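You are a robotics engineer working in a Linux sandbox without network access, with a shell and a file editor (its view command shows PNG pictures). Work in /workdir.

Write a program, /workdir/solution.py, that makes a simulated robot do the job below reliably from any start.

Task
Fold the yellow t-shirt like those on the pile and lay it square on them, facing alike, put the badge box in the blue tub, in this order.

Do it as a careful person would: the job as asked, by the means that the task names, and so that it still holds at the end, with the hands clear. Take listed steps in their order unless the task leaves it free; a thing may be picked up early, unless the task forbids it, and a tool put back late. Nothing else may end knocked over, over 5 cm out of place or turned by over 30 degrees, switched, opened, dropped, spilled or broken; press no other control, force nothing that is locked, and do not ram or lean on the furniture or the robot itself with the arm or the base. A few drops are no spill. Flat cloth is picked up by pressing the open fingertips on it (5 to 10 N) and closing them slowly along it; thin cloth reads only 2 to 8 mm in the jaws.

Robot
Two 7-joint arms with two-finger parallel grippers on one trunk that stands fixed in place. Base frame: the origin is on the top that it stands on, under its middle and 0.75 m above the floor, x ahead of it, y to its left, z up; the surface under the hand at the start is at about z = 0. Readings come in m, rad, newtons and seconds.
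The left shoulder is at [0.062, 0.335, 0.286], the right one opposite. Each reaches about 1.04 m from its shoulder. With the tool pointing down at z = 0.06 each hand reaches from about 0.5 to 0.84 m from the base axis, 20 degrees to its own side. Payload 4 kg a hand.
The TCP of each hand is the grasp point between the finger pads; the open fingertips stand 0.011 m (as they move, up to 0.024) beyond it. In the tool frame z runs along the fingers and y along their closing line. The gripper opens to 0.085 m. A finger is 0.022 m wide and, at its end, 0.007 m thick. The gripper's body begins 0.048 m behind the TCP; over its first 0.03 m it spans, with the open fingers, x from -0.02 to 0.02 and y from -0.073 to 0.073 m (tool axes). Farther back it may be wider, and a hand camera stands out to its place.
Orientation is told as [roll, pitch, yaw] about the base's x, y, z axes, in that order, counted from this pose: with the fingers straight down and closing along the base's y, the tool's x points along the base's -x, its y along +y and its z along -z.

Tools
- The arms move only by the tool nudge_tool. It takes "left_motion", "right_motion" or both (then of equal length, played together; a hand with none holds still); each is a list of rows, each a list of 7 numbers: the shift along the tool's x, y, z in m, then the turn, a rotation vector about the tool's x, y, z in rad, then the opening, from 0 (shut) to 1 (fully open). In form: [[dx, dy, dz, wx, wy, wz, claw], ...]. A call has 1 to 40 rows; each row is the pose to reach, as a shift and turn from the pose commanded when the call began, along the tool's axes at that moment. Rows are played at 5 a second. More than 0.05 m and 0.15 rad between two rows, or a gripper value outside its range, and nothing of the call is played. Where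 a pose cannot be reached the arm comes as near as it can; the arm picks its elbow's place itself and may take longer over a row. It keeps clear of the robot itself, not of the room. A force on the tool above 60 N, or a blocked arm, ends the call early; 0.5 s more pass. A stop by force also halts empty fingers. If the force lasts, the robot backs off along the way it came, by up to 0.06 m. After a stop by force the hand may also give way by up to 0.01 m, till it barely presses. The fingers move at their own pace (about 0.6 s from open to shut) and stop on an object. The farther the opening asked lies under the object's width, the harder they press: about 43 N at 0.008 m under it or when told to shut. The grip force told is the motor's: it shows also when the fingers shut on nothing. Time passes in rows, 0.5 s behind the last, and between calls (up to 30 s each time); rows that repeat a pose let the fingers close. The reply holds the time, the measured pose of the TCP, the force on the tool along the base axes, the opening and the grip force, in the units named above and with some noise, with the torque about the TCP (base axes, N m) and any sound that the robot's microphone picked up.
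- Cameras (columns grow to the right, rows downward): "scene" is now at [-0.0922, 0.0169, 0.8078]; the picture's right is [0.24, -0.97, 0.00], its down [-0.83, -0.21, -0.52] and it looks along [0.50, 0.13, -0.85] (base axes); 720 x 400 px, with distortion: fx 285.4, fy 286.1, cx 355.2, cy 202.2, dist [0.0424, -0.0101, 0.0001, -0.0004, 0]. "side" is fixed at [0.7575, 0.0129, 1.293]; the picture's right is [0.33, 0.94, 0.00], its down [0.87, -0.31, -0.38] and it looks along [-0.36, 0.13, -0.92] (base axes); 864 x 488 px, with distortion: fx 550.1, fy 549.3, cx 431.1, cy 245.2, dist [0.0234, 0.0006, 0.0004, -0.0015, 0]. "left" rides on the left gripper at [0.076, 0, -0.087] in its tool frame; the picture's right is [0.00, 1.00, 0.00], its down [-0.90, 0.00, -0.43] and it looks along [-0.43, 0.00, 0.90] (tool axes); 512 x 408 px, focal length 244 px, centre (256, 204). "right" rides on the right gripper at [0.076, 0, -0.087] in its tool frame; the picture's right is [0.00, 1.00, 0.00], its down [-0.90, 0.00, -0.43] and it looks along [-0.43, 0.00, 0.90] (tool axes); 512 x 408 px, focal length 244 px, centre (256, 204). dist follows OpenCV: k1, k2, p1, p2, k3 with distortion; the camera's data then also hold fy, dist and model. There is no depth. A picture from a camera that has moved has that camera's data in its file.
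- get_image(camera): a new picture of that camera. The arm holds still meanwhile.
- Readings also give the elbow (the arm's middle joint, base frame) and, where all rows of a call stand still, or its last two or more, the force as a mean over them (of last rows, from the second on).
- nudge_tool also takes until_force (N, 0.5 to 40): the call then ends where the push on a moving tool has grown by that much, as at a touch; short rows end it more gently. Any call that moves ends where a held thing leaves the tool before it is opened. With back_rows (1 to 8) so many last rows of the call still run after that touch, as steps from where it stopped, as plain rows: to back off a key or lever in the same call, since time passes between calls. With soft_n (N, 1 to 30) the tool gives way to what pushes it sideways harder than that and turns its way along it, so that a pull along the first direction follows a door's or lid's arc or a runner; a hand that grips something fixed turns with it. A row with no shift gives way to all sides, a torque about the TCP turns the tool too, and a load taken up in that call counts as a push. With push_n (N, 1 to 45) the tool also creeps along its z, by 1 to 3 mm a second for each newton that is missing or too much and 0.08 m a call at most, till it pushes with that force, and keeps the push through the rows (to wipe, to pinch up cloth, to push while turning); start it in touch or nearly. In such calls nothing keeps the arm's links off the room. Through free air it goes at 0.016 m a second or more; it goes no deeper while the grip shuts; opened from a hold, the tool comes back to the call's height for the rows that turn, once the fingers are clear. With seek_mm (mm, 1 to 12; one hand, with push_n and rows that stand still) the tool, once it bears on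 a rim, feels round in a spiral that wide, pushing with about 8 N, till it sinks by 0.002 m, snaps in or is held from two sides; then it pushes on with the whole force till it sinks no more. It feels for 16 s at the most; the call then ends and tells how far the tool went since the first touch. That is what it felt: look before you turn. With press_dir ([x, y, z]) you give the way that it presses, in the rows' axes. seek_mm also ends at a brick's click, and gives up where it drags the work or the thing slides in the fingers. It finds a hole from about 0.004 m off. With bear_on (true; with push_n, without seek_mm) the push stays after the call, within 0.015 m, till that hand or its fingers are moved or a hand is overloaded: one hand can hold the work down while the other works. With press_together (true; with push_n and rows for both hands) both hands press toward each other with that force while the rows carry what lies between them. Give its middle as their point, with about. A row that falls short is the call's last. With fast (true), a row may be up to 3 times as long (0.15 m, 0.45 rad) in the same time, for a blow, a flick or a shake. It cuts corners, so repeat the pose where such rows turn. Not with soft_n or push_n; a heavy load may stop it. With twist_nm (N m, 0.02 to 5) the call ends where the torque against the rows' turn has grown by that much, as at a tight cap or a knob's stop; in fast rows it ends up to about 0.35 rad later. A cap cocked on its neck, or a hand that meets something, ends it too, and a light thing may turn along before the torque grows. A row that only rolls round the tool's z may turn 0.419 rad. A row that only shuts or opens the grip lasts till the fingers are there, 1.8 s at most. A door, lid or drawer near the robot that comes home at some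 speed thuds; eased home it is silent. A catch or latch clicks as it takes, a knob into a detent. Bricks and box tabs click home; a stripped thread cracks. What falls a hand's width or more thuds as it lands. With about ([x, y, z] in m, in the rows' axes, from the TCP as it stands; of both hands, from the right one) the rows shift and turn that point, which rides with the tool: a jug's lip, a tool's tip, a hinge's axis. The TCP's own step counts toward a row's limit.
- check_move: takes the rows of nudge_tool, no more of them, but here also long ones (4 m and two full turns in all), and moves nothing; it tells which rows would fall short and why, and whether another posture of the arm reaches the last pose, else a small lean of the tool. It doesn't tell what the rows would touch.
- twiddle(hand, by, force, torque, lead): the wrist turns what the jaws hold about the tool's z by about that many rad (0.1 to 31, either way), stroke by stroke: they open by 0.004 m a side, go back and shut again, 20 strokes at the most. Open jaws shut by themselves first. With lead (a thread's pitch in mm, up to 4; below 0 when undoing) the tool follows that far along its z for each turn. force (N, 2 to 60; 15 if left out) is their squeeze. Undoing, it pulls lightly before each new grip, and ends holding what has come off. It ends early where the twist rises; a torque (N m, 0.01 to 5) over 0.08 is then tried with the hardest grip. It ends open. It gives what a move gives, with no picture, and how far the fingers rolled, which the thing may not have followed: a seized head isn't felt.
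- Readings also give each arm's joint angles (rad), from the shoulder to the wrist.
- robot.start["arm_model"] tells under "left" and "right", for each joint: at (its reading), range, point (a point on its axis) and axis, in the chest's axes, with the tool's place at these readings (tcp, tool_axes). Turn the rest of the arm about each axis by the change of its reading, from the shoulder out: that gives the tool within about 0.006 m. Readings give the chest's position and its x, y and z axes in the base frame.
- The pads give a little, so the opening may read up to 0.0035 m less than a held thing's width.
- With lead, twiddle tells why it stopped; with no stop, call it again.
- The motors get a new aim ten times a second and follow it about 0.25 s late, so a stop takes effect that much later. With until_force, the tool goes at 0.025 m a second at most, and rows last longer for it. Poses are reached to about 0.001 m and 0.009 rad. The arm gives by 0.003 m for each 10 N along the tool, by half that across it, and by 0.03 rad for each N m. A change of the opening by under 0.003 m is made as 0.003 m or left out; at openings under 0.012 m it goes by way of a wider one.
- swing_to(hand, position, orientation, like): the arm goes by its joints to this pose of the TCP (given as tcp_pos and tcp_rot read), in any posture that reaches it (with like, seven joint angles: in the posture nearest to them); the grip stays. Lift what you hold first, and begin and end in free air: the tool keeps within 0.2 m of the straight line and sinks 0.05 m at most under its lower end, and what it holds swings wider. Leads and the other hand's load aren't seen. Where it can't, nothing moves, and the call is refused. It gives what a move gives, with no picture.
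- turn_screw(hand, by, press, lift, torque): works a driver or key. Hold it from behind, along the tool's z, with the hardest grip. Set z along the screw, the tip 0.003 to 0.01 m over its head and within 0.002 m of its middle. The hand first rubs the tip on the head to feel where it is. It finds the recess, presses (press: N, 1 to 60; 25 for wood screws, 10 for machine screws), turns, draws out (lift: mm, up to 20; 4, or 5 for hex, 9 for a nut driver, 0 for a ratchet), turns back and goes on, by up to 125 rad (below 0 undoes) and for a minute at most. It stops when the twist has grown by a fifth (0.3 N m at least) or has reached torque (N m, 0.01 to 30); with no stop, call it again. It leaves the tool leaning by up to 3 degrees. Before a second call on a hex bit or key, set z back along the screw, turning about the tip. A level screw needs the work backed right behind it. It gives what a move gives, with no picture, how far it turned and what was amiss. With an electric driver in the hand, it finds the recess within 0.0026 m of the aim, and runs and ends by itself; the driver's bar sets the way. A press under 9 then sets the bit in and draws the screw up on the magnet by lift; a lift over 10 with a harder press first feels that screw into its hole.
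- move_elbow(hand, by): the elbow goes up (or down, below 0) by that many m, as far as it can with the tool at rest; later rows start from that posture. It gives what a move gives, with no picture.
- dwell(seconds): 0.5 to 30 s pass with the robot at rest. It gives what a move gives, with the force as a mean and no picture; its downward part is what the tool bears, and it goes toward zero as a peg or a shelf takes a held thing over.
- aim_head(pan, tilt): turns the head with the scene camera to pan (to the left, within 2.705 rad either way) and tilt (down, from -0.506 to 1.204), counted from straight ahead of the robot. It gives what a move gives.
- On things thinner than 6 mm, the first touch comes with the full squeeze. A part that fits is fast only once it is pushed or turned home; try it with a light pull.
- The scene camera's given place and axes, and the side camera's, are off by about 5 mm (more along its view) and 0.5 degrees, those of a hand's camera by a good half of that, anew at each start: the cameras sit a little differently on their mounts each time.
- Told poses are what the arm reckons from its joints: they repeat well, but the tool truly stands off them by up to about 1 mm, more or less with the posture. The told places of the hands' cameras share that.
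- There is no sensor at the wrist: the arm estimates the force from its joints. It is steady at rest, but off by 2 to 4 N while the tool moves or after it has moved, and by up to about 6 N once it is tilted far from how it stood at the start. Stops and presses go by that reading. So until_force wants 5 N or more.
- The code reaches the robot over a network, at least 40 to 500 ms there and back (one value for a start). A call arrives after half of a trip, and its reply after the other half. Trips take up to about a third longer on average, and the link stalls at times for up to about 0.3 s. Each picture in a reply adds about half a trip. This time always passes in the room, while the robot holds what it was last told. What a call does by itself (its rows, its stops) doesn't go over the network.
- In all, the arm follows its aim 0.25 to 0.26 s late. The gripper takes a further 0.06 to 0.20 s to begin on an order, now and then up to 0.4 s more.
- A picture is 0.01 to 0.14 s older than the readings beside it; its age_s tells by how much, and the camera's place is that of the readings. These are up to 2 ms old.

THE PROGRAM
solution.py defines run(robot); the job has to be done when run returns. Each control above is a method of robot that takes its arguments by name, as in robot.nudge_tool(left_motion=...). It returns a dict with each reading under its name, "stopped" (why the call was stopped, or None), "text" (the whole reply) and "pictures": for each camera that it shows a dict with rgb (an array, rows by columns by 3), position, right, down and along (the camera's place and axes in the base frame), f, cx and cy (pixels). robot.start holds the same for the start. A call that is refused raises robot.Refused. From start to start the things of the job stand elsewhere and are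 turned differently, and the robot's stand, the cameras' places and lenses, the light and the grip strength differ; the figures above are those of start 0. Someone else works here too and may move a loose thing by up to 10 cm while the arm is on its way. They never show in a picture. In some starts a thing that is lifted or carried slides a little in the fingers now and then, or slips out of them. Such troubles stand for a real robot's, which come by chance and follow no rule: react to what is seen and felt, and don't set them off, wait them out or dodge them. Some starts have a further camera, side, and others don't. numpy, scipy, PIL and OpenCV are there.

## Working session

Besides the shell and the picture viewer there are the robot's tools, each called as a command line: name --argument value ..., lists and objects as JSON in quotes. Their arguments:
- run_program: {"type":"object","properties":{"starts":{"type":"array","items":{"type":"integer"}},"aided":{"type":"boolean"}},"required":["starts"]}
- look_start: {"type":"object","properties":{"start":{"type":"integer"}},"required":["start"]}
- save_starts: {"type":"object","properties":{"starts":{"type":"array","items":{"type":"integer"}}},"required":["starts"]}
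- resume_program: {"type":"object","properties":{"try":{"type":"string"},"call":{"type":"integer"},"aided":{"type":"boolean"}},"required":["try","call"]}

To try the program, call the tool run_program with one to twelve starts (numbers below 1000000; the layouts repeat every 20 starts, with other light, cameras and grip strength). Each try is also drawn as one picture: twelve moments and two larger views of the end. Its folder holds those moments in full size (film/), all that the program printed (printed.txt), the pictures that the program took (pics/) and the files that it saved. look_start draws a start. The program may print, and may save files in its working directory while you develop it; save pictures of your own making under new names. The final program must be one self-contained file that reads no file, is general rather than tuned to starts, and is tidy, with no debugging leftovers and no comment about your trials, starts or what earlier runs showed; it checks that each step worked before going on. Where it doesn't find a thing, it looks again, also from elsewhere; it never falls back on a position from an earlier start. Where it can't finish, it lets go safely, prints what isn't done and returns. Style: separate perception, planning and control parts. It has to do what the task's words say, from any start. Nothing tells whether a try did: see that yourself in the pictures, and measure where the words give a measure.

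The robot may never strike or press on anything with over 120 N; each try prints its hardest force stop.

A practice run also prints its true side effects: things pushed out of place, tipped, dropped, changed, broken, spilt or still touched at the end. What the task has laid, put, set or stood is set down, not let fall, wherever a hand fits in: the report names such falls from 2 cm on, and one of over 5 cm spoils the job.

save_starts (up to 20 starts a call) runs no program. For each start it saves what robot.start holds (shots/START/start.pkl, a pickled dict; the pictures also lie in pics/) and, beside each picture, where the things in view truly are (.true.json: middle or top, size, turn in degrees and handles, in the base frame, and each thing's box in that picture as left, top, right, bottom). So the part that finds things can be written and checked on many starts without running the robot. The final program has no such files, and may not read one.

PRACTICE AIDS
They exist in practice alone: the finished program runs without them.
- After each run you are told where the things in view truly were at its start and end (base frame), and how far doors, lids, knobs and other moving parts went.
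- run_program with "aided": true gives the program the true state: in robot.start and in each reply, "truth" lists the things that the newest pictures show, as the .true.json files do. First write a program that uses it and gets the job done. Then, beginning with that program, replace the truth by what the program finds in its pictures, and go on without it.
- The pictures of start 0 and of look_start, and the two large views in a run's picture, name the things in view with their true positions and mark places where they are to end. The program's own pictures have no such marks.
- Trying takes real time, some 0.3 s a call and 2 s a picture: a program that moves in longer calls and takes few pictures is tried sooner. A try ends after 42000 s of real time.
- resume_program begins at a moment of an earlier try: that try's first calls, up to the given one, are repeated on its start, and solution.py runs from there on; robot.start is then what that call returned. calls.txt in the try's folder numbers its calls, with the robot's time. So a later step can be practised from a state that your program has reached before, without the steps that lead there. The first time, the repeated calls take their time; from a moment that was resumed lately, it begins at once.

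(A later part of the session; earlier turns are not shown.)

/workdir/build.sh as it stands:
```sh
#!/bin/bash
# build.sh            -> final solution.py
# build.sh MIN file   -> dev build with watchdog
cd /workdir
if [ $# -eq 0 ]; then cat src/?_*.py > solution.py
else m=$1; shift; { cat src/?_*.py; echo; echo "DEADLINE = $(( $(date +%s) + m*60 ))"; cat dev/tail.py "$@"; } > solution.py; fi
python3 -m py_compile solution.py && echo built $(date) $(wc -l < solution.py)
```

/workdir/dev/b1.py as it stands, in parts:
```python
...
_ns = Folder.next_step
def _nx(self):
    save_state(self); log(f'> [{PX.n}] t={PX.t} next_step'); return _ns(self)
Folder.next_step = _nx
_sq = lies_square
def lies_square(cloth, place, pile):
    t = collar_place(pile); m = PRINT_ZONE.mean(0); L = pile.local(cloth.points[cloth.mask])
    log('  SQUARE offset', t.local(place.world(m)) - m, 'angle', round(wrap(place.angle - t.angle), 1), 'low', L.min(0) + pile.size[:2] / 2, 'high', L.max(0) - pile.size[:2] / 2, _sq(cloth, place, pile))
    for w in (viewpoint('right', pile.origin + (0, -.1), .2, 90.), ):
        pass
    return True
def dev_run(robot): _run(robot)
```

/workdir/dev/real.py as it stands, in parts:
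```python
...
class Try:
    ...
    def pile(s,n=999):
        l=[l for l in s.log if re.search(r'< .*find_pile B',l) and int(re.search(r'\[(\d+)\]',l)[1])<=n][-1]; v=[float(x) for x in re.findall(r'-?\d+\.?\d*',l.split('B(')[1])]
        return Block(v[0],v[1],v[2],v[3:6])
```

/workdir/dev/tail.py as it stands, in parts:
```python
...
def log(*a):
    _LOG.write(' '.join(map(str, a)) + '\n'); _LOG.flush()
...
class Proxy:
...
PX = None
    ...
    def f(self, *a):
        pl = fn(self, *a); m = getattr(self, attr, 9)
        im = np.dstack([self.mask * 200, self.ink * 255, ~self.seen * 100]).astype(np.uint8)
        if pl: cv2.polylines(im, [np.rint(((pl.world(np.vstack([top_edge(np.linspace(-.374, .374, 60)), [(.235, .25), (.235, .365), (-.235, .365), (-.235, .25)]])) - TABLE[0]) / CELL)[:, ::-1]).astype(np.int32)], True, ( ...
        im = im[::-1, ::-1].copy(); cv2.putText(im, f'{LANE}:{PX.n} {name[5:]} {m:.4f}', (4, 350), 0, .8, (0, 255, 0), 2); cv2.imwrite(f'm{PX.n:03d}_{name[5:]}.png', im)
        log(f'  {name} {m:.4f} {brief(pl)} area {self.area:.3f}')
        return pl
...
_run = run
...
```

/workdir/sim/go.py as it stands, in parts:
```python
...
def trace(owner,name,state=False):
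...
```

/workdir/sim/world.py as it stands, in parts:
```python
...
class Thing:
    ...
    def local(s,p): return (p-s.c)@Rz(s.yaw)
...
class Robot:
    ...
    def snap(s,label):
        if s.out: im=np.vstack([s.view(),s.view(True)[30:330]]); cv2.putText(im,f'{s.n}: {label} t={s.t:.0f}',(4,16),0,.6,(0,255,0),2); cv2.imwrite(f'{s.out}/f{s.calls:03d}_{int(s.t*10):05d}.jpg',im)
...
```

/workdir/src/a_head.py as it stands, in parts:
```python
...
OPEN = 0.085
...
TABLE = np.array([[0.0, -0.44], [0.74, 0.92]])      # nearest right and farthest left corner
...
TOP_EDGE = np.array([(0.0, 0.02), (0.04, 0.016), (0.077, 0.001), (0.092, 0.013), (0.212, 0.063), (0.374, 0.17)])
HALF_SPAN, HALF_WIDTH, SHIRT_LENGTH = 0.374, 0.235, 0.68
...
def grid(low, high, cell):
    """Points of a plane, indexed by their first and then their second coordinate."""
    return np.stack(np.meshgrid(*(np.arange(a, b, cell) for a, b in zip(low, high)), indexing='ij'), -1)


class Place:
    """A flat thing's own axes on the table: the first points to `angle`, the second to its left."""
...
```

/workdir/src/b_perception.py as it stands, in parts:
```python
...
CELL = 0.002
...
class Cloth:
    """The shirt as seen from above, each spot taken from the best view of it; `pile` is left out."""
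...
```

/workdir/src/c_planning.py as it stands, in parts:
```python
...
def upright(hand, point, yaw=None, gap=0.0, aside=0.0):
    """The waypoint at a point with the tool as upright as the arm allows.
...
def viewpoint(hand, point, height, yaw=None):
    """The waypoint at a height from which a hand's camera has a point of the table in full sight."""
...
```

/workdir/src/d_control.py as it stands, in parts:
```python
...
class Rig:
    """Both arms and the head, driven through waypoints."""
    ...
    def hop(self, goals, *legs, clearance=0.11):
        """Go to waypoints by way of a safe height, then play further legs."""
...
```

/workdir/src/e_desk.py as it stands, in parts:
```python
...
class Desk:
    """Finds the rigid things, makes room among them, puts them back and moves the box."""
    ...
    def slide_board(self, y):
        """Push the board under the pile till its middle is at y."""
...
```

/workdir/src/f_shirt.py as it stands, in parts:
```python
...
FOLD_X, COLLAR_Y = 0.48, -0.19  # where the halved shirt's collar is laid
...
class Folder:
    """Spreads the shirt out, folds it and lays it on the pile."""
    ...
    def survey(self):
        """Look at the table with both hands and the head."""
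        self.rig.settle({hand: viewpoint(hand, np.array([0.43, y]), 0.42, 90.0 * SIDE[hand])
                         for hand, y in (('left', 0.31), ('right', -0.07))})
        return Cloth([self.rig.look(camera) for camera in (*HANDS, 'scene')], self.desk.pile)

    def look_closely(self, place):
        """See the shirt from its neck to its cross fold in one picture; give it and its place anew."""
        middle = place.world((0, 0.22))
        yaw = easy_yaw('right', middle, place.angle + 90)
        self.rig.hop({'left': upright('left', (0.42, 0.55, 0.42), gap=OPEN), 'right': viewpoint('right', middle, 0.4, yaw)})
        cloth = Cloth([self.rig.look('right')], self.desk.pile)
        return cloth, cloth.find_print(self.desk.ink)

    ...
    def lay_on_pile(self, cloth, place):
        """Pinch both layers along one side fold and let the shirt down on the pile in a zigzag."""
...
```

```bash
cd /workdir; cat > dev/d3.py <<'EOF'
# cloth-free dry run of the zigzag
for _n in ('pinch', 'lay_on_pile', 'release'): trace(Folder, _n)
Folder.require = lambda *a: None
Rig.holds_cloth = lambda *a: True
def fake(place, length):
    c = Cloth.__new__(Cloth); c.points = grid(*TABLE, CELL); L = place.local(c.points); u, v = abs(L[..., 0]), L[..., 1]
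    c.mask = (v > np.interp(u, *TOP_EDGE.T)) & (v < length) & ((u < HALF_WIDTH) | ((u < HALF_SPAN) & (v < .25)))
    c.outside_by = CELL * (ndimage.distance_transform_edt(~c.mask) - ndimage.distance_transform_edt(c.mask)); return c
def dev_run(robot):
    rig = Rig(robot); desk = Desk(rig); f = Folder(rig, desk)
    desk.survey(); desk.slide_board((.34, .36, .385)[LANE % 3])
    pl = Place(FOLD_X + .005 * LANE, COLLAR_Y + .005 * LANE, 2 * LANE - 3); f.look_closely(pl)
    try: f.lay_on_pile(fake(pl, .36), pl)
    except Trouble as e: log('DRY TROUBLE', e)
    robot.snap('side')
    rig.hop({'right': upright('right', (0.42, -0.2, 0.35), gap=OPEN), 'left': viewpoint('left', desk.pile.origin, 0.42, 90.0)})
EOF
./build.sh 25 dev/d3.py
```

```text
built Fri Jan 1 07:22:19 UTC 2027 1481
```

run_program --starts '[0,1,2]' --aided true

```text
start 0: the program ran to its end; ended at 89 s after 36 calls; force stops 0; side effects: shirt board was pushed out of place; picture: runs/011_start0/film.png
truly, at the start (base frame, m): yellow t-shirt middle [0.398, -0.129, 0.05], its own corners (two of the hem, then the upper outer ends) [[0.357, -0.226, 0.006], [0.374, -0.195, 0.006], [0.438, -0.226, 0.035], [0.425, -0.224, 0.008]], the middle of its top edge [0.42, -0.07, 0.083], 13% lying open; badge box middle [0.669, 0.55, 0.019], turned 81.0 degrees; fair tub top [0.657, 0.706, 0.004], turned 88.0 degrees; shirt basket middle [0.404, -0.125, 0.03], turned 90.0 degrees; folded yellow t-shirt middle [0.376, 0.734, 0.035], turned 93.0 degrees; helper tray middle [0.669, 0.55, 0.005], turned 77.0 degrees; folded yellow t-shirt middle [0.372, 0.728, 0.015], turned 90.0 degrees; yellow plug middle [0.147, 0.425, 0.012], turned -91.0 degrees; shirt board middle [0.378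, 0.732, 0.003], turned 91.0 degrees
truly, at the end (base frame, m): yellow t-shirt middle [0.398, -0.129, 0.05], its own corners (two of the hem, then the upper outer ends) [[0.357, -0.226, 0.006], [0.374, -0.195, 0.006], [0.438, -0.226, 0.035], [0.425, -0.224, 0.008]], the middle of its top edge [0.42, -0.07, 0.083], 13% lying open; badge box middle [0.669, 0.55, 0.019], turned 81.0 degrees; fair tub top [0.657, 0.706, 0.004], turned 88.0 degrees; shirt basket middle [0.404, -0.125, 0.03], turned 90.0 degrees; folded yellow t-shirt middle [0.374, 0.361, 0.035], turned 92.0 degrees; folded yellow t-shirt middle [0.368, 0.353, 0.015], turned 89.0 degrees; shirt board middle [0.375, 0.346, 0.003], turned 90.0 degrees

start 1: the program ran to its end; ended at 84 s after 36 calls; force stops 0; side effects: shirt board was pushed out of place; picture: runs/011_start1/film.png
truly, at the start (base frame, m): yellow t-shirt middle [0.404, -0.097, 0.05], its own corners (two of the hem, then the upper outer ends) [[0.369, -0.196, 0.006], [0.384, -0.164, 0.006], [0.45, -0.191, 0.035], [0.436, -0.19, 0.008]], the middle of its top edge [0.423, -0.036, 0.083], 12% lying open; badge box middle [0.652, 0.503, 0.019], turned 80.0 degrees; fair tub top [0.647, 0.7, 0.004], turned 90.0 degrees; shirt basket middle [0.41, -0.093, 0.03], turned 94.0 degrees; folded yellow t-shirt middle [0.376, 0.732, 0.035], turned 91.0 degrees; folded yellow t-shirt middle [0.37, 0.728, 0.015], turned 89.0 degrees; shirt board middle [0.377, 0.73, 0.003], turned 90.0 degrees; helper tray middle [0.652, 0.503, 0.005], turned 76.0 degrees; blue tub middle [0.647, 0.7, 0.018], turned 90.0 degrees
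truly, at the end (base frame, m): yellow t-shirt middle [0.404, -0.097, 0.05], its own corners (two of the hem, then the upper outer ends) [[0.369, -0.196, 0.006], [0.384, -0.164, 0.006], [0.45, -0.191, 0.035], [0.436, -0.19, 0.008]], the middle of its top edge [0.423, -0.036, 0.083], 12% lying open; badge box middle [0.652, 0.503, 0.019], turned 80.0 degrees; fair tub top [0.647, 0.7, 0.004], turned 90.0 degrees; shirt basket middle [0.41, -0.093, 0.03], turned 94.0 degrees; folded yellow t-shirt middle [0.376, 0.381, 0.035], turned 91.0 degrees; folded yellow t-shirt middle [0.371, 0.374, 0.015], turned 89.0 degrees; shirt board middle [0.378, 0.368, 0.003], turned 90.0 degrees

start 2: the program ran to its end; ended at 88 s after 36 calls; force stops 0; side effects: shirt board was pushed out of place; picture: runs/011_start2/film.png
truly, at the start (base frame, m): yellow t-shirt middle [0.404, -0.115, 0.05], its own corners (two of the hem, then the upper outer ends) [[0.373, -0.215, 0.006], [0.387, -0.183, 0.006], [0.453, -0.207, 0.035], [0.44, -0.207, 0.008]], the middle of its top edge [0.421, -0.054, 0.083], 12% lying open; badge box middle [0.677, 0.514, 0.019], turned -174.0 degrees; fair tub top [0.647, 0.695, 0.004], turned 93.0 degrees; shirt basket middle [0.41, -0.111, 0.03], turned 96.0 degrees; helper tray middle [0.677, 0.514, 0.005], turned -178.0 degrees; folded yellow t-shirt middle [0.376, 0.732, 0.035], turned 91.0 degrees; folded yellow t-shirt middle [0.37, 0.728, 0.015], turned 89.0 degrees; yellow plug middle [0.147, 0.425, 0.012], turned -91.0 degrees; shirt board middle [0.377, 0.73, 0.003], turned 90.0 degrees
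truly, at the end (base frame, m): yellow t-shirt middle [0.404, -0.115, 0.05], its own corners (two of the hem, then the upper outer ends) [[0.373, -0.215, 0.006], [0.387, -0.183, 0.006], [0.453, -0.207, 0.035], [0.44, -0.207, 0.008]], the middle of its top edge [0.421, -0.054, 0.083], 12% lying open; badge box middle [0.677, 0.514, 0.019], turned -174.0 degrees; fair tub top [0.647, 0.695, 0.004], turned 93.0 degrees; shirt basket middle [0.41, -0.111, 0.03], turned 96.0 degrees; folded yellow t-shirt middle [0.375, 0.406, 0.035], turned 92.0 degrees; folded yellow t-shirt middle [0.37, 0.4, 0.015], turned 89.0 degrees; shirt board middle [0.377, 0.393, 0.003], turned 90.0 degrees
```

```bash
cd /workdir; for d in runs/011_start*; do echo == $d; sed -n '/> .* lay_on_pile/,$p' $d/log.txt | cut -c1-260; done
```

```text
== runs/011_start0
> [29] lay_on_pile
> [29] pinch
   [30] nudge_tool 15 {'fast': True} t=67.4 dt=5.9 real=23 07:29 
        l [0.647 0.137 0.026] F[-0.6 -2.3  0.3] w=0.0456 g=0.0 q[ 0.2  1.  -0.2  1.1  0.2  1.  -2. ]
        r [ 0.633 -0.099  0.025] F[-0.4  0.   0.6] w=0.0451 g=0.0 q[ 0.3  1.  -0.2  1.1  0.2  1.   1. ]
   [31] nudge_tool 4 {'push_n': 8.0} t=69.4 dt=2.0 real=8 07:29 
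        l [0.647 0.137 0.024] F[-4.  -1.9  7.8] w=0.0 g=33.5 q[ 0.2  1.  -0.2  1.2  0.2  1.  -2. ]
        r [ 0.633 -0.098  0.024] F[0.1 1.8 7. ] w=0.0 g=33.7 q[ 0.3  1.  -0.2  1.1  0.2  1.   1. ]
< [31] t=69.4 pinch None
   [32] nudge_tool 31  t=76.5 dt=7.1 real=34 07:30 
        l [0.517 0.285 0.609] F[0.3 0.  0.2] w=0.0 g=34.0 q[-0.6  0.2 -0.4  0.9 -0.5  1.7  0. ]
        r [0.292 0.255 0.608] F[1.  0.2 0.5] w=0.0 g=34.3 q[ 1.   0.4 -0.2  0.6 -0.   1.4 -1.2]
   [33] nudge_tool 20 {'fast': True} t=82.2 dt=5.7 real=36 07:31 
        l [0.532 0.22  0.084] F[-0.9 -3.   0.9] w=0.0 g=33.4 q[ 0.7  0.9  0.2  1.4  0.4  1.2 -0.7]
        r [0.294 0.214 0.084] F[-1.  -0.2  0.3] w=0.0 g=33.4 q[ 0.7  0.8 -0.5  1.9 -0.1  0.  -0.8]
> [33] release
   [34] nudge_tool 5  t=85.1 dt=2.9 real=13 07:31 
        l [0.532 0.157 0.173] F[ 1.3 -4.  -0.3] w=0.0348 g=0.0 q[ 0.7  0.8  0.2  1.2  0.3  1.5 -0.7]
        r [0.296 0.151 0.173] F[-0.7  0.1 -0.9] w=0.0348 g=0.0 q[ 0.4  0.6 -0.7  2.  -0.1  0.2 -0.8]
< [34] t=85.1 release None
< [34] t=85.1 lay_on_pile None
   [35] get_image  {'camera': 'side'} t=85.1 dt=0.0 real=3 07:31 
   [36] nudge_tool 11 {'fast': True} t=88.7 dt=3.6 real=13 07:31 
        l [0.375 0.386 0.443] F[-1.5 -1.1 -0.9] w=0.0852 g=0.0 q[ 0.4  0.   0.6  1.4  0.   1.7 -1.4]
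        r [ 0.42  -0.2    0.373] F[-0.4 -0.1 -0.2] w=0.0852 g=0.1 q[ 0.   0.2 -0.4  1.5  0.1  1.5 -0.1]
END 88.7 Fri Jan  1 07:31:32 2027
== runs/011_start1
> [29] lay_on_pile
> [29] pinch
   [30] nudge_tool 15 {'fast': True} t=62.7 dt=5.1 real=25 07:29 
        l [0.64  0.148 0.025] F[0.5 0.  0. ] w=0.0455 g=0.3 q[ 0.2  1.  -0.2  1.2  0.2  1.  -2. ]
        r [ 0.634 -0.088  0.025] F[-0.1  0.  -0.1] w=0.0451 g=0.0 q[ 0.3  1.  -0.2  1.1  0.2  1.   1. ]
   [31] nudge_tool 4 {'push_n': 8.0} t=65.2 dt=2.5 real=18 07:29 
        l [0.641 0.147 0.024] F[-0.4  0.7  8.6] w=0.0 g=23.6 q[ 0.2  1.  -0.1  1.2  0.2  0.9 -2. ]
        r [ 0.634 -0.087  0.023] F[-0.5 -0.9  6.5] w=0.0 g=22.0 q[ 0.3  1.  -0.2  1.1  0.2  1.   1. ]
< [31] t=65.2 pinch None
   [32] nudge_tool 31 {'fast': True} t=72.2 dt=7.0 real=34 07:29 
        l [0.514 0.311 0.609] F[ 1.3 -3.6  0.3] w=0.0 g=23.7 q[-0.6  0.2 -0.3  0.9 -0.6  1.7  0.1]
        r [0.289 0.28  0.608] F[ 1.2  0.3 -0.8] w=0.0 g=21.4 q[ 1.   0.4 -0.2  0.6 -0.1  1.3 -1.2]
   [33] nudge_tool 20 {'fast': True} t=77.6 dt=5.4 real=24 07:30 
        l [0.525 0.247 0.086] F[1.2 0.5 0.5] w=0.0 g=23.2 q[ 0.7  0.9  0.4  1.5  0.3  1.1 -0.7]
        r [0.293 0.241 0.087] F[ 0.6  0.2 -0.6] w=0.0 g=21.7 q[ 0.7  0.8 -0.5  1.8 -0.1  0.1 -0.9]
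> [33] release
   [34] nudge_tool 5  t=79.9 dt=2.3 real=11 07:30 
        l [0.527 0.184 0.176] F[-0.8  2.3 -0.1] w=0.0348 g=0.0 q[ 0.8  0.8  0.3  1.3  0.3  1.4 -0.6]
        r [0.294 0.178 0.177] F[ 1.4 -0.1 -1.3] w=0.0348 g=0.0 q[ 0.5  0.6 -0.6  1.9 -0.1  0.3 -0.8]
< [34] t=79.9 release None
< [34] t=79.9 lay_on_pile None
   [35] get_image  {'camera': 'side'} t=79.9 dt=0.0 real=3 07:30 
   [36] nudge_tool 11 {'fast': True} t=83.4 dt=3.5 real=14 07:30 
        l [0.372 0.413 0.444] F[-0.4 -1.5  0. ] w=0.0847 g=0.1 q[ 0.5  0.   0.8  1.4 -0.   1.7 -1.3]
        r [ 0.419 -0.201  0.375] F[-1.9  0.4 -0.6] w=0.0847 g=0.0 q[ 0.1  0.2 -0.3  1.4  0.1  1.5 -0.1]
END 83.4 Fri Jan  1 07:30:47 2027
== runs/011_start2
> [29] lay_on_pile
> [29] pinch
   [30] nudge_tool 15 {'fast': True} t=66.2 dt=5.9 real=24 07:29 
        l [0.631 0.158 0.026] F[ 1.8 -1.1  0.7] w=0.0455 g=0.0 q[ 0.2  1.  -0.3  1.2  0.3  0.9 -2.1]
        r [ 0.636 -0.076  0.026] F[0.5 0.4 0.3] w=0.0449 g=0.0 q[ 0.3  1.1 -0.2  1.1  0.2  1.   1.1]
   [31] nudge_tool 4 {'push_n': 8.0} t=68.2 dt=2.0 real=11 07:29 
        l [0.632 0.157 0.024] F[ 0.2 -0.1  7.4] w=0.0 g=29.7 q[ 0.2  1.  -0.3  1.2  0.3  0.9 -2.1]
        r [ 0.635 -0.075  0.024] F[-2.6  0.8  7. ] w=0.0 g=33.1 q[ 0.3  1.1 -0.2  1.1  0.2  1.   1.1]
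< [31] t=68.2 pinch None
   [32] nudge_tool 31 {'fast': True} t=75.2 dt=7.0 real=31 07:30 
        l [0.518 0.335 0.609] F[ 3.4  3.  -2.5] w=0.0 g=29.6 q[-0.8  0.2 -0.5  0.9 -0.5  1.7  0.1]
        r [0.298 0.302 0.605] F[ 0.1  1.  -1. ] w=0.0 g=32.7 q[ 1.   0.4 -0.2  0.6 -0.1  1.3 -1.2]
   [33] nudge_tool 20 {'fast': True} t=80.7 dt=5.5 real=32 07:30 
        l [0.532 0.271 0.081] F[1.4 0.1 2.4] w=0.0 g=29.0 q[ 0.6  0.9  0.3  1.5  0.4  1.1 -0.7]
        r [0.301 0.265 0.086] F[ 0.4 -0.1  1.1] w=0.0 g=32.7 q[ 0.8  0.8 -0.4  1.7 -0.1  0.1 -0.8]
> [33] release
   [34] nudge_tool 5  t=83.7 dt=3.0 real=12 07:30 
        l [0.534 0.209 0.17 ] F[ 2.2 -0.7  1.9] w=0.0347 g=0.1 q[ 0.7  0.8  0.3  1.3  0.4  1.4 -0.6]
        r [0.303 0.202 0.175] F[ 0.6  0.8 -1. ] w=0.0347 g=0.0 q[ 0.6  0.6 -0.6  1.8 -0.1  0.3 -0.8]
< [34] t=83.7 release None
< [34] t=83.7 lay_on_pile None
   [35] get_image  {'camera': 'side'} t=83.7 dt=0.0 real=3 07:30 
   [36] nudge_tool 11 {'fast': True} t=87.9 dt=4.2 real=18 07:31 
        l [0.379 0.437 0.444] F[ 1.6 -0.8  0.2] w=0.0851 g=0.1 q[ 0.3  0.1  0.7  1.4 -0.   1.7 -1.2]
        r [ 0.421 -0.199  0.373] F[ 0.6  0.2 -0.1] w=0.0851 g=0.0 q[ 0.1  0.2 -0.3  1.5  0.   1.5 -0. ]
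END 87.9 Fri Jan  1 07:31:10 2027
```

```bash
cd /workdir; python - <<'EOF'
s=open('dev/b1.py').read()
old=s[s.index("    for w in (viewpoint"):s.index("    return True\ndef dev_run")]
s=s.replace(old,"    PX.snap('side', 'scene')\n    try:\n        for p, h, yaw in (((0, -.08), .2, 90.), ((.12, 0), .2, 0.)):\n            RIG.hop({'left': viewpoint('left', pile.origin + p, h, yaw)}); PX.snap('left')\n    except Trouble as e: log('LOOK TROUBLE', e)\n")
s=s.replace("def _nx(self):\n","def _nx(self):\n    global RIG; RIG = self.rig\n")
s=s.replace("def dev_run(robot): _run(robot)","""_rel = Folder.release
def _release(self, *hands):
    if self.tried[-1:] == ['lay on pile']: PX.snap('left', 'right', 'side')
    _rel(self, *hands)
Folder.release = _release
trace(Cloth, 'find_hem')
def dev_run(robot): _run(robot)""")
open('dev/b1.py','w').write(s)
EOF
./build.sh 185 dev/b1.py; cat sim/devtest.py; cd sim; (timeout 400 python devtest.py 12 > /tmp/dt.txt 2>&1; tail -5 /tmp/dt.txt)
```

```text
built Fri Jan 1 07:32:52 UTC 2027 1501
"""run /workdir/solution.py (dev build) in the stand-in"""
import os,sys,shutil,runpy
os.environ['OMP_NUM_THREADS']=os.environ['OPENBLAS_NUM_THREADS']='1'
from world import *
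cv2.setNumThreads(1)
n=int(sys.argv[1]); out=f'/workdir/sim/o/000_start{n}'; shutil.rmtree(out,ignore_errors=True); os.makedirs(out); os.chdir(out)
R=Robot(n,out=out,**{'lb':.016,'comp':.03,**eval('dict('+','.join(sys.argv[2:])+')')})
g={'__name__':'sol'}; exec(compile(open('/workdir/solution.py').read(),'solution.py','exec'),g)
_ft=g['Folder'].take_tip
def _take_tip(self,holder):
    R.rehang(holder); R.idle(.4); return _ft(self,holder)
g['Folder'].take_tip=_take_tip
g['run'](R); print({k:(np.round(T.c-T.c0,3).tolist()) for k,T in R.th.items()},'sim',round(R.t),'awake',round(R.awake))
!! [299] t=443.8 cloth touches box
!! [300] t=444.0 cloth touches box
!! [301] t=444.2 cloth touches box
Giving up: the shirt could not be folded. Not done: fold the shirt onto the pile, put the moved things back, put the badge box in the tub, take the hands away.
{'basket': [0.0, -0.268, 0.0], 'board': [0.0, 0.0, 0.0], 'pile': [0.0, 0.0, 0.0], 'box': [0.0, 0.0, 0.0], 'tub': [0.0, 0.0, 0.0], 'tray': [0.0, 0.0, 0.0]} sim 738 awake 584
```

```bash
cd /workdir; grep -E 'TROUBLE|PRINT|find_hem|Traceback|lay_on_pile' sim/o/000_start12/log.txt | cut -c1-200 | head -80; tail -20 /tmp/dt.txt | cut -c1-200; wc -l src/*.py dev/b1.py
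```

```text
< [161] t=243.7 find_hem P([ 0.934 -0.007] 90)
< [334] t=497.1 find_hem P([0.015 0.041] -91)
< [420] t=626.7 find_hem P([ 0.955 -0.07 ] 80)
PRINT Giving up: the shirt could not be folded. Not done: fold the shirt onto the pile, put the moved things back, put the badge box in the tub, take the hands away.
!! [25] t=41.2 hand touches basket 16
!! [292] t=431.2 cloth touches box
!! [295] t=436.6 cloth touches box
!! [296] t=438.0 cloth touches box
!! [297] t=440.4 cloth touches box
!! [298] t=442.2 cloth touches box
!! [299] t=443.8 cloth touches box
!! [300] t=444.0 cloth touches box
!! [301] t=444.2 cloth touches box
Giving up: the shirt could not be folded. Not done: fold the shirt onto the pile, put the moved things back, put the badge box in the tub, take the hands away.
{'basket': [0.0, -0.268, 0.0], 'board': [0.0, 0.0, 0.0], 'pile': [0.0, 0.0, 0.0], 'box': [0.0, 0.0, 0.0], 'tub': [0.0, 0.0, 0.0], 'tray': [0.0, 0.0, 0.0]} sim 738 awake 584
  126 src/a_head.py
  351 src/b_perception.py
  213 src/c_planning.py
  182 src/d_control.py
  210 src/e_desk.py
  299 src/f_shirt.py
   36 dev/b1.py
 1417 total
```

```bash
cd /workdir; cat src/f_shirt.py
```

```text
# ================================================================ the job: the shirt

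PINCH_FORCE = 8.0
DIAGONAL = 0.68                 # a shirt that hangs this long is held by a corner
LOWEST_REACH = 0.18             # z under which a level hand's camera would meet the basket
TIP_GUESSES = ((0.03, 0.01), (0.035, 0.06), (0.035, -0.035), (0.05, 0.03))     # rise and depth
SPREAD_Y = 0.045                # y of the flat shirt's middle
FOLD_X, COLLAR_Y = 0.48, -0.19  # where the halved shirt's collar is laid
SIDE_FOLD_SLACK = 0.003         # what a side fold's rounding takes up
CROSS_FOLD_CREEP = 0.015        # how far beyond the pinched line the cross fold comes to lie
HEM_GRIP = 0.06                 # how far from the hem it is pinched together with the chest
FOLDED_HEIGHT = 0.025           # of the fresh shirt above the pile


class Folder:
    """Spreads the shirt out, folds it and lays it on the pile."""

    def __init__(self, rig, desk):
        self.rig, self.desk = rig, desk
        self.tried = []

    # ---------------------------------------------------------------- gripping

    def require(self, *hands):
        if not all(self.rig.holds_cloth(hand) for hand in hands):
            raise Trouble('the shirt is not in the fingers')

    def pinch(self, spots, height=0.0):
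        """Press the open fingertips on flat cloth and close them along it. Spots: hand -> (point, yaw)."""
        down = {hand: touching(hand, at_height(point, height + 0.004), yaw, PINCH_GAP)
                for hand, (point, yaw) in spots.items()}
        self.rig.hop({hand: shifted(down[hand], (0, 0, 0.04)) for hand in down}, {**down, 'speed': 0.1})
        for shares in ((1, 1, 0.5, 0), (0, 0)):
            tracks = {hand: np.array([shifted(self.rig.now[hand], gap=share * PINCH_GAP) for share in shares]) for hand in down}
            if self.rig.play(tracks, push_n=PINCH_FORCE):
                break
        self.require(*down)

    def release(self, *hands):
        """Open the fingers; near the table, draw them out along their length."""
        loose = {hand: shifted(self.rig.now[hand], gap=min(self.rig.gap(hand) + 0.035, OPEN)) for hand in hands}
        lifted = {hand: shifted(there, -0.11 * (there[2] < 0.2) * tool_axes(*there[3:6])[:, 2]) for hand, there in loose.items()}
        self.rig.try_move(loose, {'rows': 1}, lifted, speed=0.25)

    def put_down(self):
        """Lower whatever the hands hold to the table's middle and let go of it."""
        hands = [hand for hand in HANDS if self.rig.holds_cloth(hand)]
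        if hands:
            spots = {hand: (0.45, -0.02 + 0.12 * SIDE[hand] * (len(hands) - 1)) for hand in hands}
            high = max(0.4, *(self.rig.tip(hand)[2] for hand in hands))
            for hand in set(HANDS) - set(hands):
                self.release(hand)
                self.rig.try_move({hand: upright(hand, (0.42, 0.45 * SIDE[hand], 0.35), gap=OPEN)})
            self.rig.try_move(*({hand: upright(hand, (*spots[hand], z)) for hand in hands} for z in (high, 0.05)))
        self.release(*HANDS)

    # ---------------------------------------------------------------- looking

    def survey(self):
        """Look at the table with both hands and the head."""
        self.rig.settle({hand: viewpoint(hand, np.array([0.43, y]), 0.42, 90.0 * SIDE[hand])
                         for hand, y in (('left', 0.31), ('right', -0.07))})
        return Cloth([self.rig.look(camera) for camera in (*HANDS, 'scene')], self.desk.pile)

    def look_closely(self, place):
        """See the shirt from its neck to its cross fold in one picture; give it and its place anew."""
        middle = place.world((0, 0.22))
        yaw = easy_yaw('right', middle, place.angle + 90)
        self.rig.hop({'left': upright('left', (0.42, 0.55, 0.42), gap=OPEN), 'right': viewpoint('right', middle, 0.4, yaw)})
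        cloth = Cloth([self.rig.look('right')], self.desk.pile)
        return cloth, cloth.find_print(self.desk.ink)

    # ---------------------------------------------------------------- from a heap to two corners

    def pick_up(self, cloth):
        """Take the heap by a fold on its top; give the hand that has it."""
        rig = self.rig
        hand = 'left' if cloth.thickest_spot()[1] > 0.15 else 'right'
        rig.hop({OTHER[hand]: reaching_in(OTHER[hand], (0.6, 0.1 * SIDE[OTHER[hand]], 0.35), 0.2, OPEN),
                 hand: viewpoint(hand, cloth.thickest_spot(), 0.33)})
        spot = Cloth([rig.look(hand)], self.desk.pile, 0.05).thickest_spot()
        for z in (0.085, 0.055, 0.03) if cloth.area < 0.12 else ():
            down = upright(hand, at_height(spot, z), gap=0.06)
            rig.try_move({hand: shifted(down, (0, 0, 0.08))}, {hand: down}, {hand: shifted(down, gap=0)}, speed=0.3)
            if rig.holds_cloth(hand):
                return hand
        self.pinch({hand: (spot, outward(hand, spot))})
        return hand

    def find_tip(self, holder, rise, depth):
        """Bring the free hand's camera level with the lowest lobe; give its place once it is still."""
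        rig, taker, last = self.rig, OTHER[holder], None
        for _ in range(8):
            self.require(holder)
            head = rig.look('scene')
            hanging = hanging_cloth(head, rig.tip(holder), self.desk.pile)
            if not len(hanging):
                continue
            rough = lowest_part(hanging, 0.02)
            height = max(rough[2] + 0.02, LOWEST_REACH)
            if abs(height - rig.tip(taker)[2]) > 0.07:
                rig.move({taker: reaching_in(taker, at_height(rig.tip(holder), height), 0.17, OPEN)})
                continue
            tip = hanging_tip(rig.look(taker), head, rig.tip(holder), self.desk.pile, rise, depth)
            if tip is not None and last is not None and norm(tip - last) < 0.025:
                return (tip + last) / 2
            last = tip
        if last is None:
            raise Trouble('the end of the hanging shirt is not to be seen')
        return last

    def take_tip(self, holder):
        """Grip the lowest lobe of the hanging shirt with the free hand."""
        rig, taker = self.rig, OTHER[holder]
        for rise, depth in TIP_GUESSES:
            tip = self.find_tip(holder, rise, depth)
            there = reaching_in(taker, tip, -0.02, OPEN)
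            rig.move({taker: reaching_in(taker, tip, 0.08, OPEN)}, {taker: there, 'speed': 0.2},
                     {taker: shifted(there, gap=0)})
            if rig.holds_cloth(taker):
                return
            rig.move({taker: reaching_in(taker, at_height(rig.tip(holder), tip[2]), 0.17, OPEN)})
        raise Trouble('the end of the hanging shirt cannot be gripped')

    def hand_over(self, holder):
        """Raise the lower grip over the upper one, which then lets go."""
        rig, riser = self.rig, OTHER[holder]
        length = norm(rig.tip(holder) - rig.tip(riser)) - 0.03
        top = hanging_pose(riser, 0.97)
        below = top[:3] + length * np.array([0, 0.2 * SIDE[holder], -0.98])
        end = {riser: top, holder: reaching_in(holder, below, 0.0, 0.0)}
        rig.move(*wheel(rig.now, end, riser), speed=0.35, calm=5)
        rig.move({holder: shifted(end[holder], gap=OPEN)}, {'rows': 2},
                 {holder: reaching_in(holder, below, 0.15, OPEN)},
                 {holder: reaching_in(holder, at_height(top, 0.26), 0.17, OPEN)})

    def take_corners(self, holder):
        """Regrip by the lowest point till the hands have two opposite corners, and hold them level."""
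        rig = self.rig
        high = upright(holder, at_height(rig.tip(holder), 0.6))
        rig.move({holder: high}, {holder: hanging_pose(holder, 0.85)}, speed=0.35, calm=6)
        for regrips in range(5):
            self.take_tip(holder)
            length = norm(rig.tip('left') - rig.tip('right'))
            if regrips and length > DIAGONAL - 0.02 * (regrips - 1):
                break
            self.hand_over(holder)
            holder = OTHER[holder]
        else:
            raise Trouble('the shirt does not unfurl')
        end = {hand: upright(hand, (0.70, 0.155 + SIDE[hand] * length / 2, 0.55), 90.0 * SIDE[hand]) for hand in HANDS}
        rig.move(*wheel(rig.now, end, OTHER[holder]), speed=0.35, calm=5)
        self.require(*HANDS)

    def lay_doubled(self, cloth):
        """Take the heap by two corners and lay it doubled along that diagonal, which bares the shoulders."""
        self.take_corners(self.pick_up(cloth))
        self.rig.carry(Hold(self.rig.now), (0.73, 0.155, 0.5, 90), (0.215, 0.155, 0.015, 90), calm=3)
        self.release(*HANDS)

    # ---------------------------------------------------------------- spreading and folding

    def spread(self, cloth, place):
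        """Lift the shirt by its shoulders and lay it out with the print up; give the hem's heading."""
        rig = self.rig
        self.pinch(fold_line_pinches(shoulder_spots(cloth, place), 90))
        hold = Hold(rig.now)
        x, start, _, line = hold.stance
        y = SPREAD_Y + (hold.stance[:2] - place.origin) @ direction(line)
        rig.carry(hold, (max(x, 0.48), (start + y) / 2, 0.3, (line + 90) / 2), (0.62, y, 0.64, 90), (0.78, y, 0.61, 90))
        self.require(*HANDS)
        if shows_print(rig.look('scene'), hold.stance):
            rig.carry(hold, (0.24, y, 0.63, 90))
            toward, path = 180.0, ((0.26, 0.57), (0.74, 0.22), (0.74, 0.02))
        else:
            toward, path = 0.0, ((0.77, 0.51), (0.3, 0.08), (0.16, 0.06), (0.15, 0.015))
        rig.carry(hold, *((x, y, z, 90) for x, z in path), calm=3)
        self.release(*HANDS)
        return toward

    def fold_in_half(self, toward):
        """Lift the spread shirt by both side seams, turn its chest to the right and lay it down chest up."""
        rig, length, goal = self.rig, self.desk.pile.size[0], 180.0 - toward
        cloth = self.survey()
        place = cloth.find_hem(toward)
        if not place:
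            raise Trouble('the hem does not lie flat')
        self.pinch(fold_line_pinches(seam_spots(cloth, place, length - CROSS_FOLD_CREEP), goal))
        hold = Hold(rig.now)
        x, y, _, line = hold.stance
        high, end = length + 0.05, COLLAR_Y + length
        rig.carry(hold, (x, y, 0.2, line), (x, y, high, line), (FOLD_X, -0.05, high, goal),
                  (FOLD_X, COLLAR_Y - 0.025, high, goal))
        self.require(*HANDS)
        rig.carry(hold, (FOLD_X, COLLAR_Y + 0.01, length - 0.015, goal), (FOLD_X, end - 0.03, 0.025, goal),
                  (FOLD_X, end - 0.015, 0.01, goal), speed=0.25, calm=3)
        self.release(*HANDS)

    def lay_on_pile(self, cloth, place):
        """Pinch both layers along one side fold and let the shirt down on the pile in a zigzag."""
        rig, pile = self.rig, self.desk.pile
        u = pile.size[1] / 2 + SIDE_FOLD_SLACK
        fold = pile.size[0] + fold_misfits(cloth, place, pile.size[0])[1]
        grips = np.array([(u, 2 * fold - SHIRT_LENGTH + HEM_GRIP), (u, fold - 0.025)])
        self.pinch(fold_line_pinches(place.world(grips), pile.angle))
        hold = Hold(rig.now)
        x, y, _, line = hold.stance
        stances = zigzag(pile, grips)
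        rig.carry(hold, (x - 0.05, y, 0.2, line), (x - 0.12, y, stances[0][2], line), stances[0], speed=0.25)
        self.require(*HANDS)
        rig.carry(hold, *stances[1:], speed=0.2, calm=2)
        self.release(*HANDS)

    # ---------------------------------------------------------------- the whole fold

    def check_on_pile(self):
        """Tell whether the shirt lies square on the pile; if not, take it back to the table."""
        rig, desk, pile = self.rig, self.desk, self.desk.pile
        rig.hop({'right': upright('right', (0.42, -0.2, 0.35), gap=OPEN), 'left': viewpoint('left', pile.origin, 0.42, 90.0)})
        cloth = Cloth([rig.look('left')], None, pile.top + FOLDED_HEIGHT)
        place = cloth.find_print(desk.ink)
        if place and lies_square(cloth, place, pile):
            desk.pile = Block(*pile.origin, pile.angle, pile.size + (0, 0, FOLDED_HEIGHT))
            return True
        self.pinch({'left': (pile.origin, outward('left', pile.origin))}, pile.top + FOLDED_HEIGHT)
        raise Trouble('the shirt does not lie square')

    def next_step(self):
        """Do what the shirt, as it lies, needs next; tell whether it is then on the pile."""
        desk = self.desk
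        whole = self.survey()
        if not whole.area:
            raise Trouble('the shirt is not to be seen')
        place = whole.find_print(desk.ink)
        if place:
            cloth, place = self.look_closely(place)
        if place and is_halved(cloth, place, desk.pile) and self.may_try('lay on pile'):
            desk.shirt_end = whole.points[whole.mask][:, 1].max() + 0.012
            desk.slide_board(max(PILE_NEAR, desk.shirt_end + BOARD[1] / 2))
            desk.shirt_end = TABLE[0, 1]
            self.lay_on_pile(cloth, place)
            return self.check_on_pile()
        if abs(desk.pile.origin[1] - desk.homes['pile'][1]) > 0.05:
            desk.slide_board(desk.homes['pile'][1])
        neck = whole.find_neck()
        if neck and self.may_try('spread'):
            self.fold_in_half(self.spread(whole, neck))
        else:
            self.tried.clear()
            self.lay_doubled(whole)
        return False

    def may_try(self, step):
        """Allow each step three times since the shirt was last shaken out."""
        self.tried.append(step)
        return self.tried.count(step) <= 3

    def fold(self):
        for _ in range(16):
            try:
                if self.next_step():
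                    return
            except Trouble as trouble:
                print(f'Trying again: {trouble}.')
                self.put_down()
        raise Trouble('the shirt could not be folded')


# ================================================================ the job

def persist(step, recover, tries=3):
    """Do a step; after trouble, recover and try it again."""
    for tries_left in reversed(range(tries)):
        try:
            return step()
        except Trouble as trouble:
            recover()
            if not tries_left:
                raise
            print(f'Trying again: {trouble}.')


def run(robot):
    rig = Rig(robot)
    desk = Desk(rig)
    folder = Folder(rig, desk)
    to_do = [('find the things', lambda: persist(desk.survey, rig.withdraw)),
             ('make room', lambda: persist(desk.make_room, desk.let_go)),
             ('fold the shirt onto the pile', folder.fold),
             ('put the moved things back', lambda: persist(desk.put_back, desk.let_go)),
             ('put the badge box in the tub', lambda: persist(desk.put_box_in_tub, desk.let_go)),
             ('take the hands away', rig.withdraw)]
    for index, (_, step) in enumerate(to_do):
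        try:
            step()
        except Trouble as trouble:
            print(f'Giving up: {trouble}. Not done: ' + ', '.join(name for name, _ in to_do[index:]) + '.')
            return
    print('The shirt is on the pile and the badge box is in the tub.')
```

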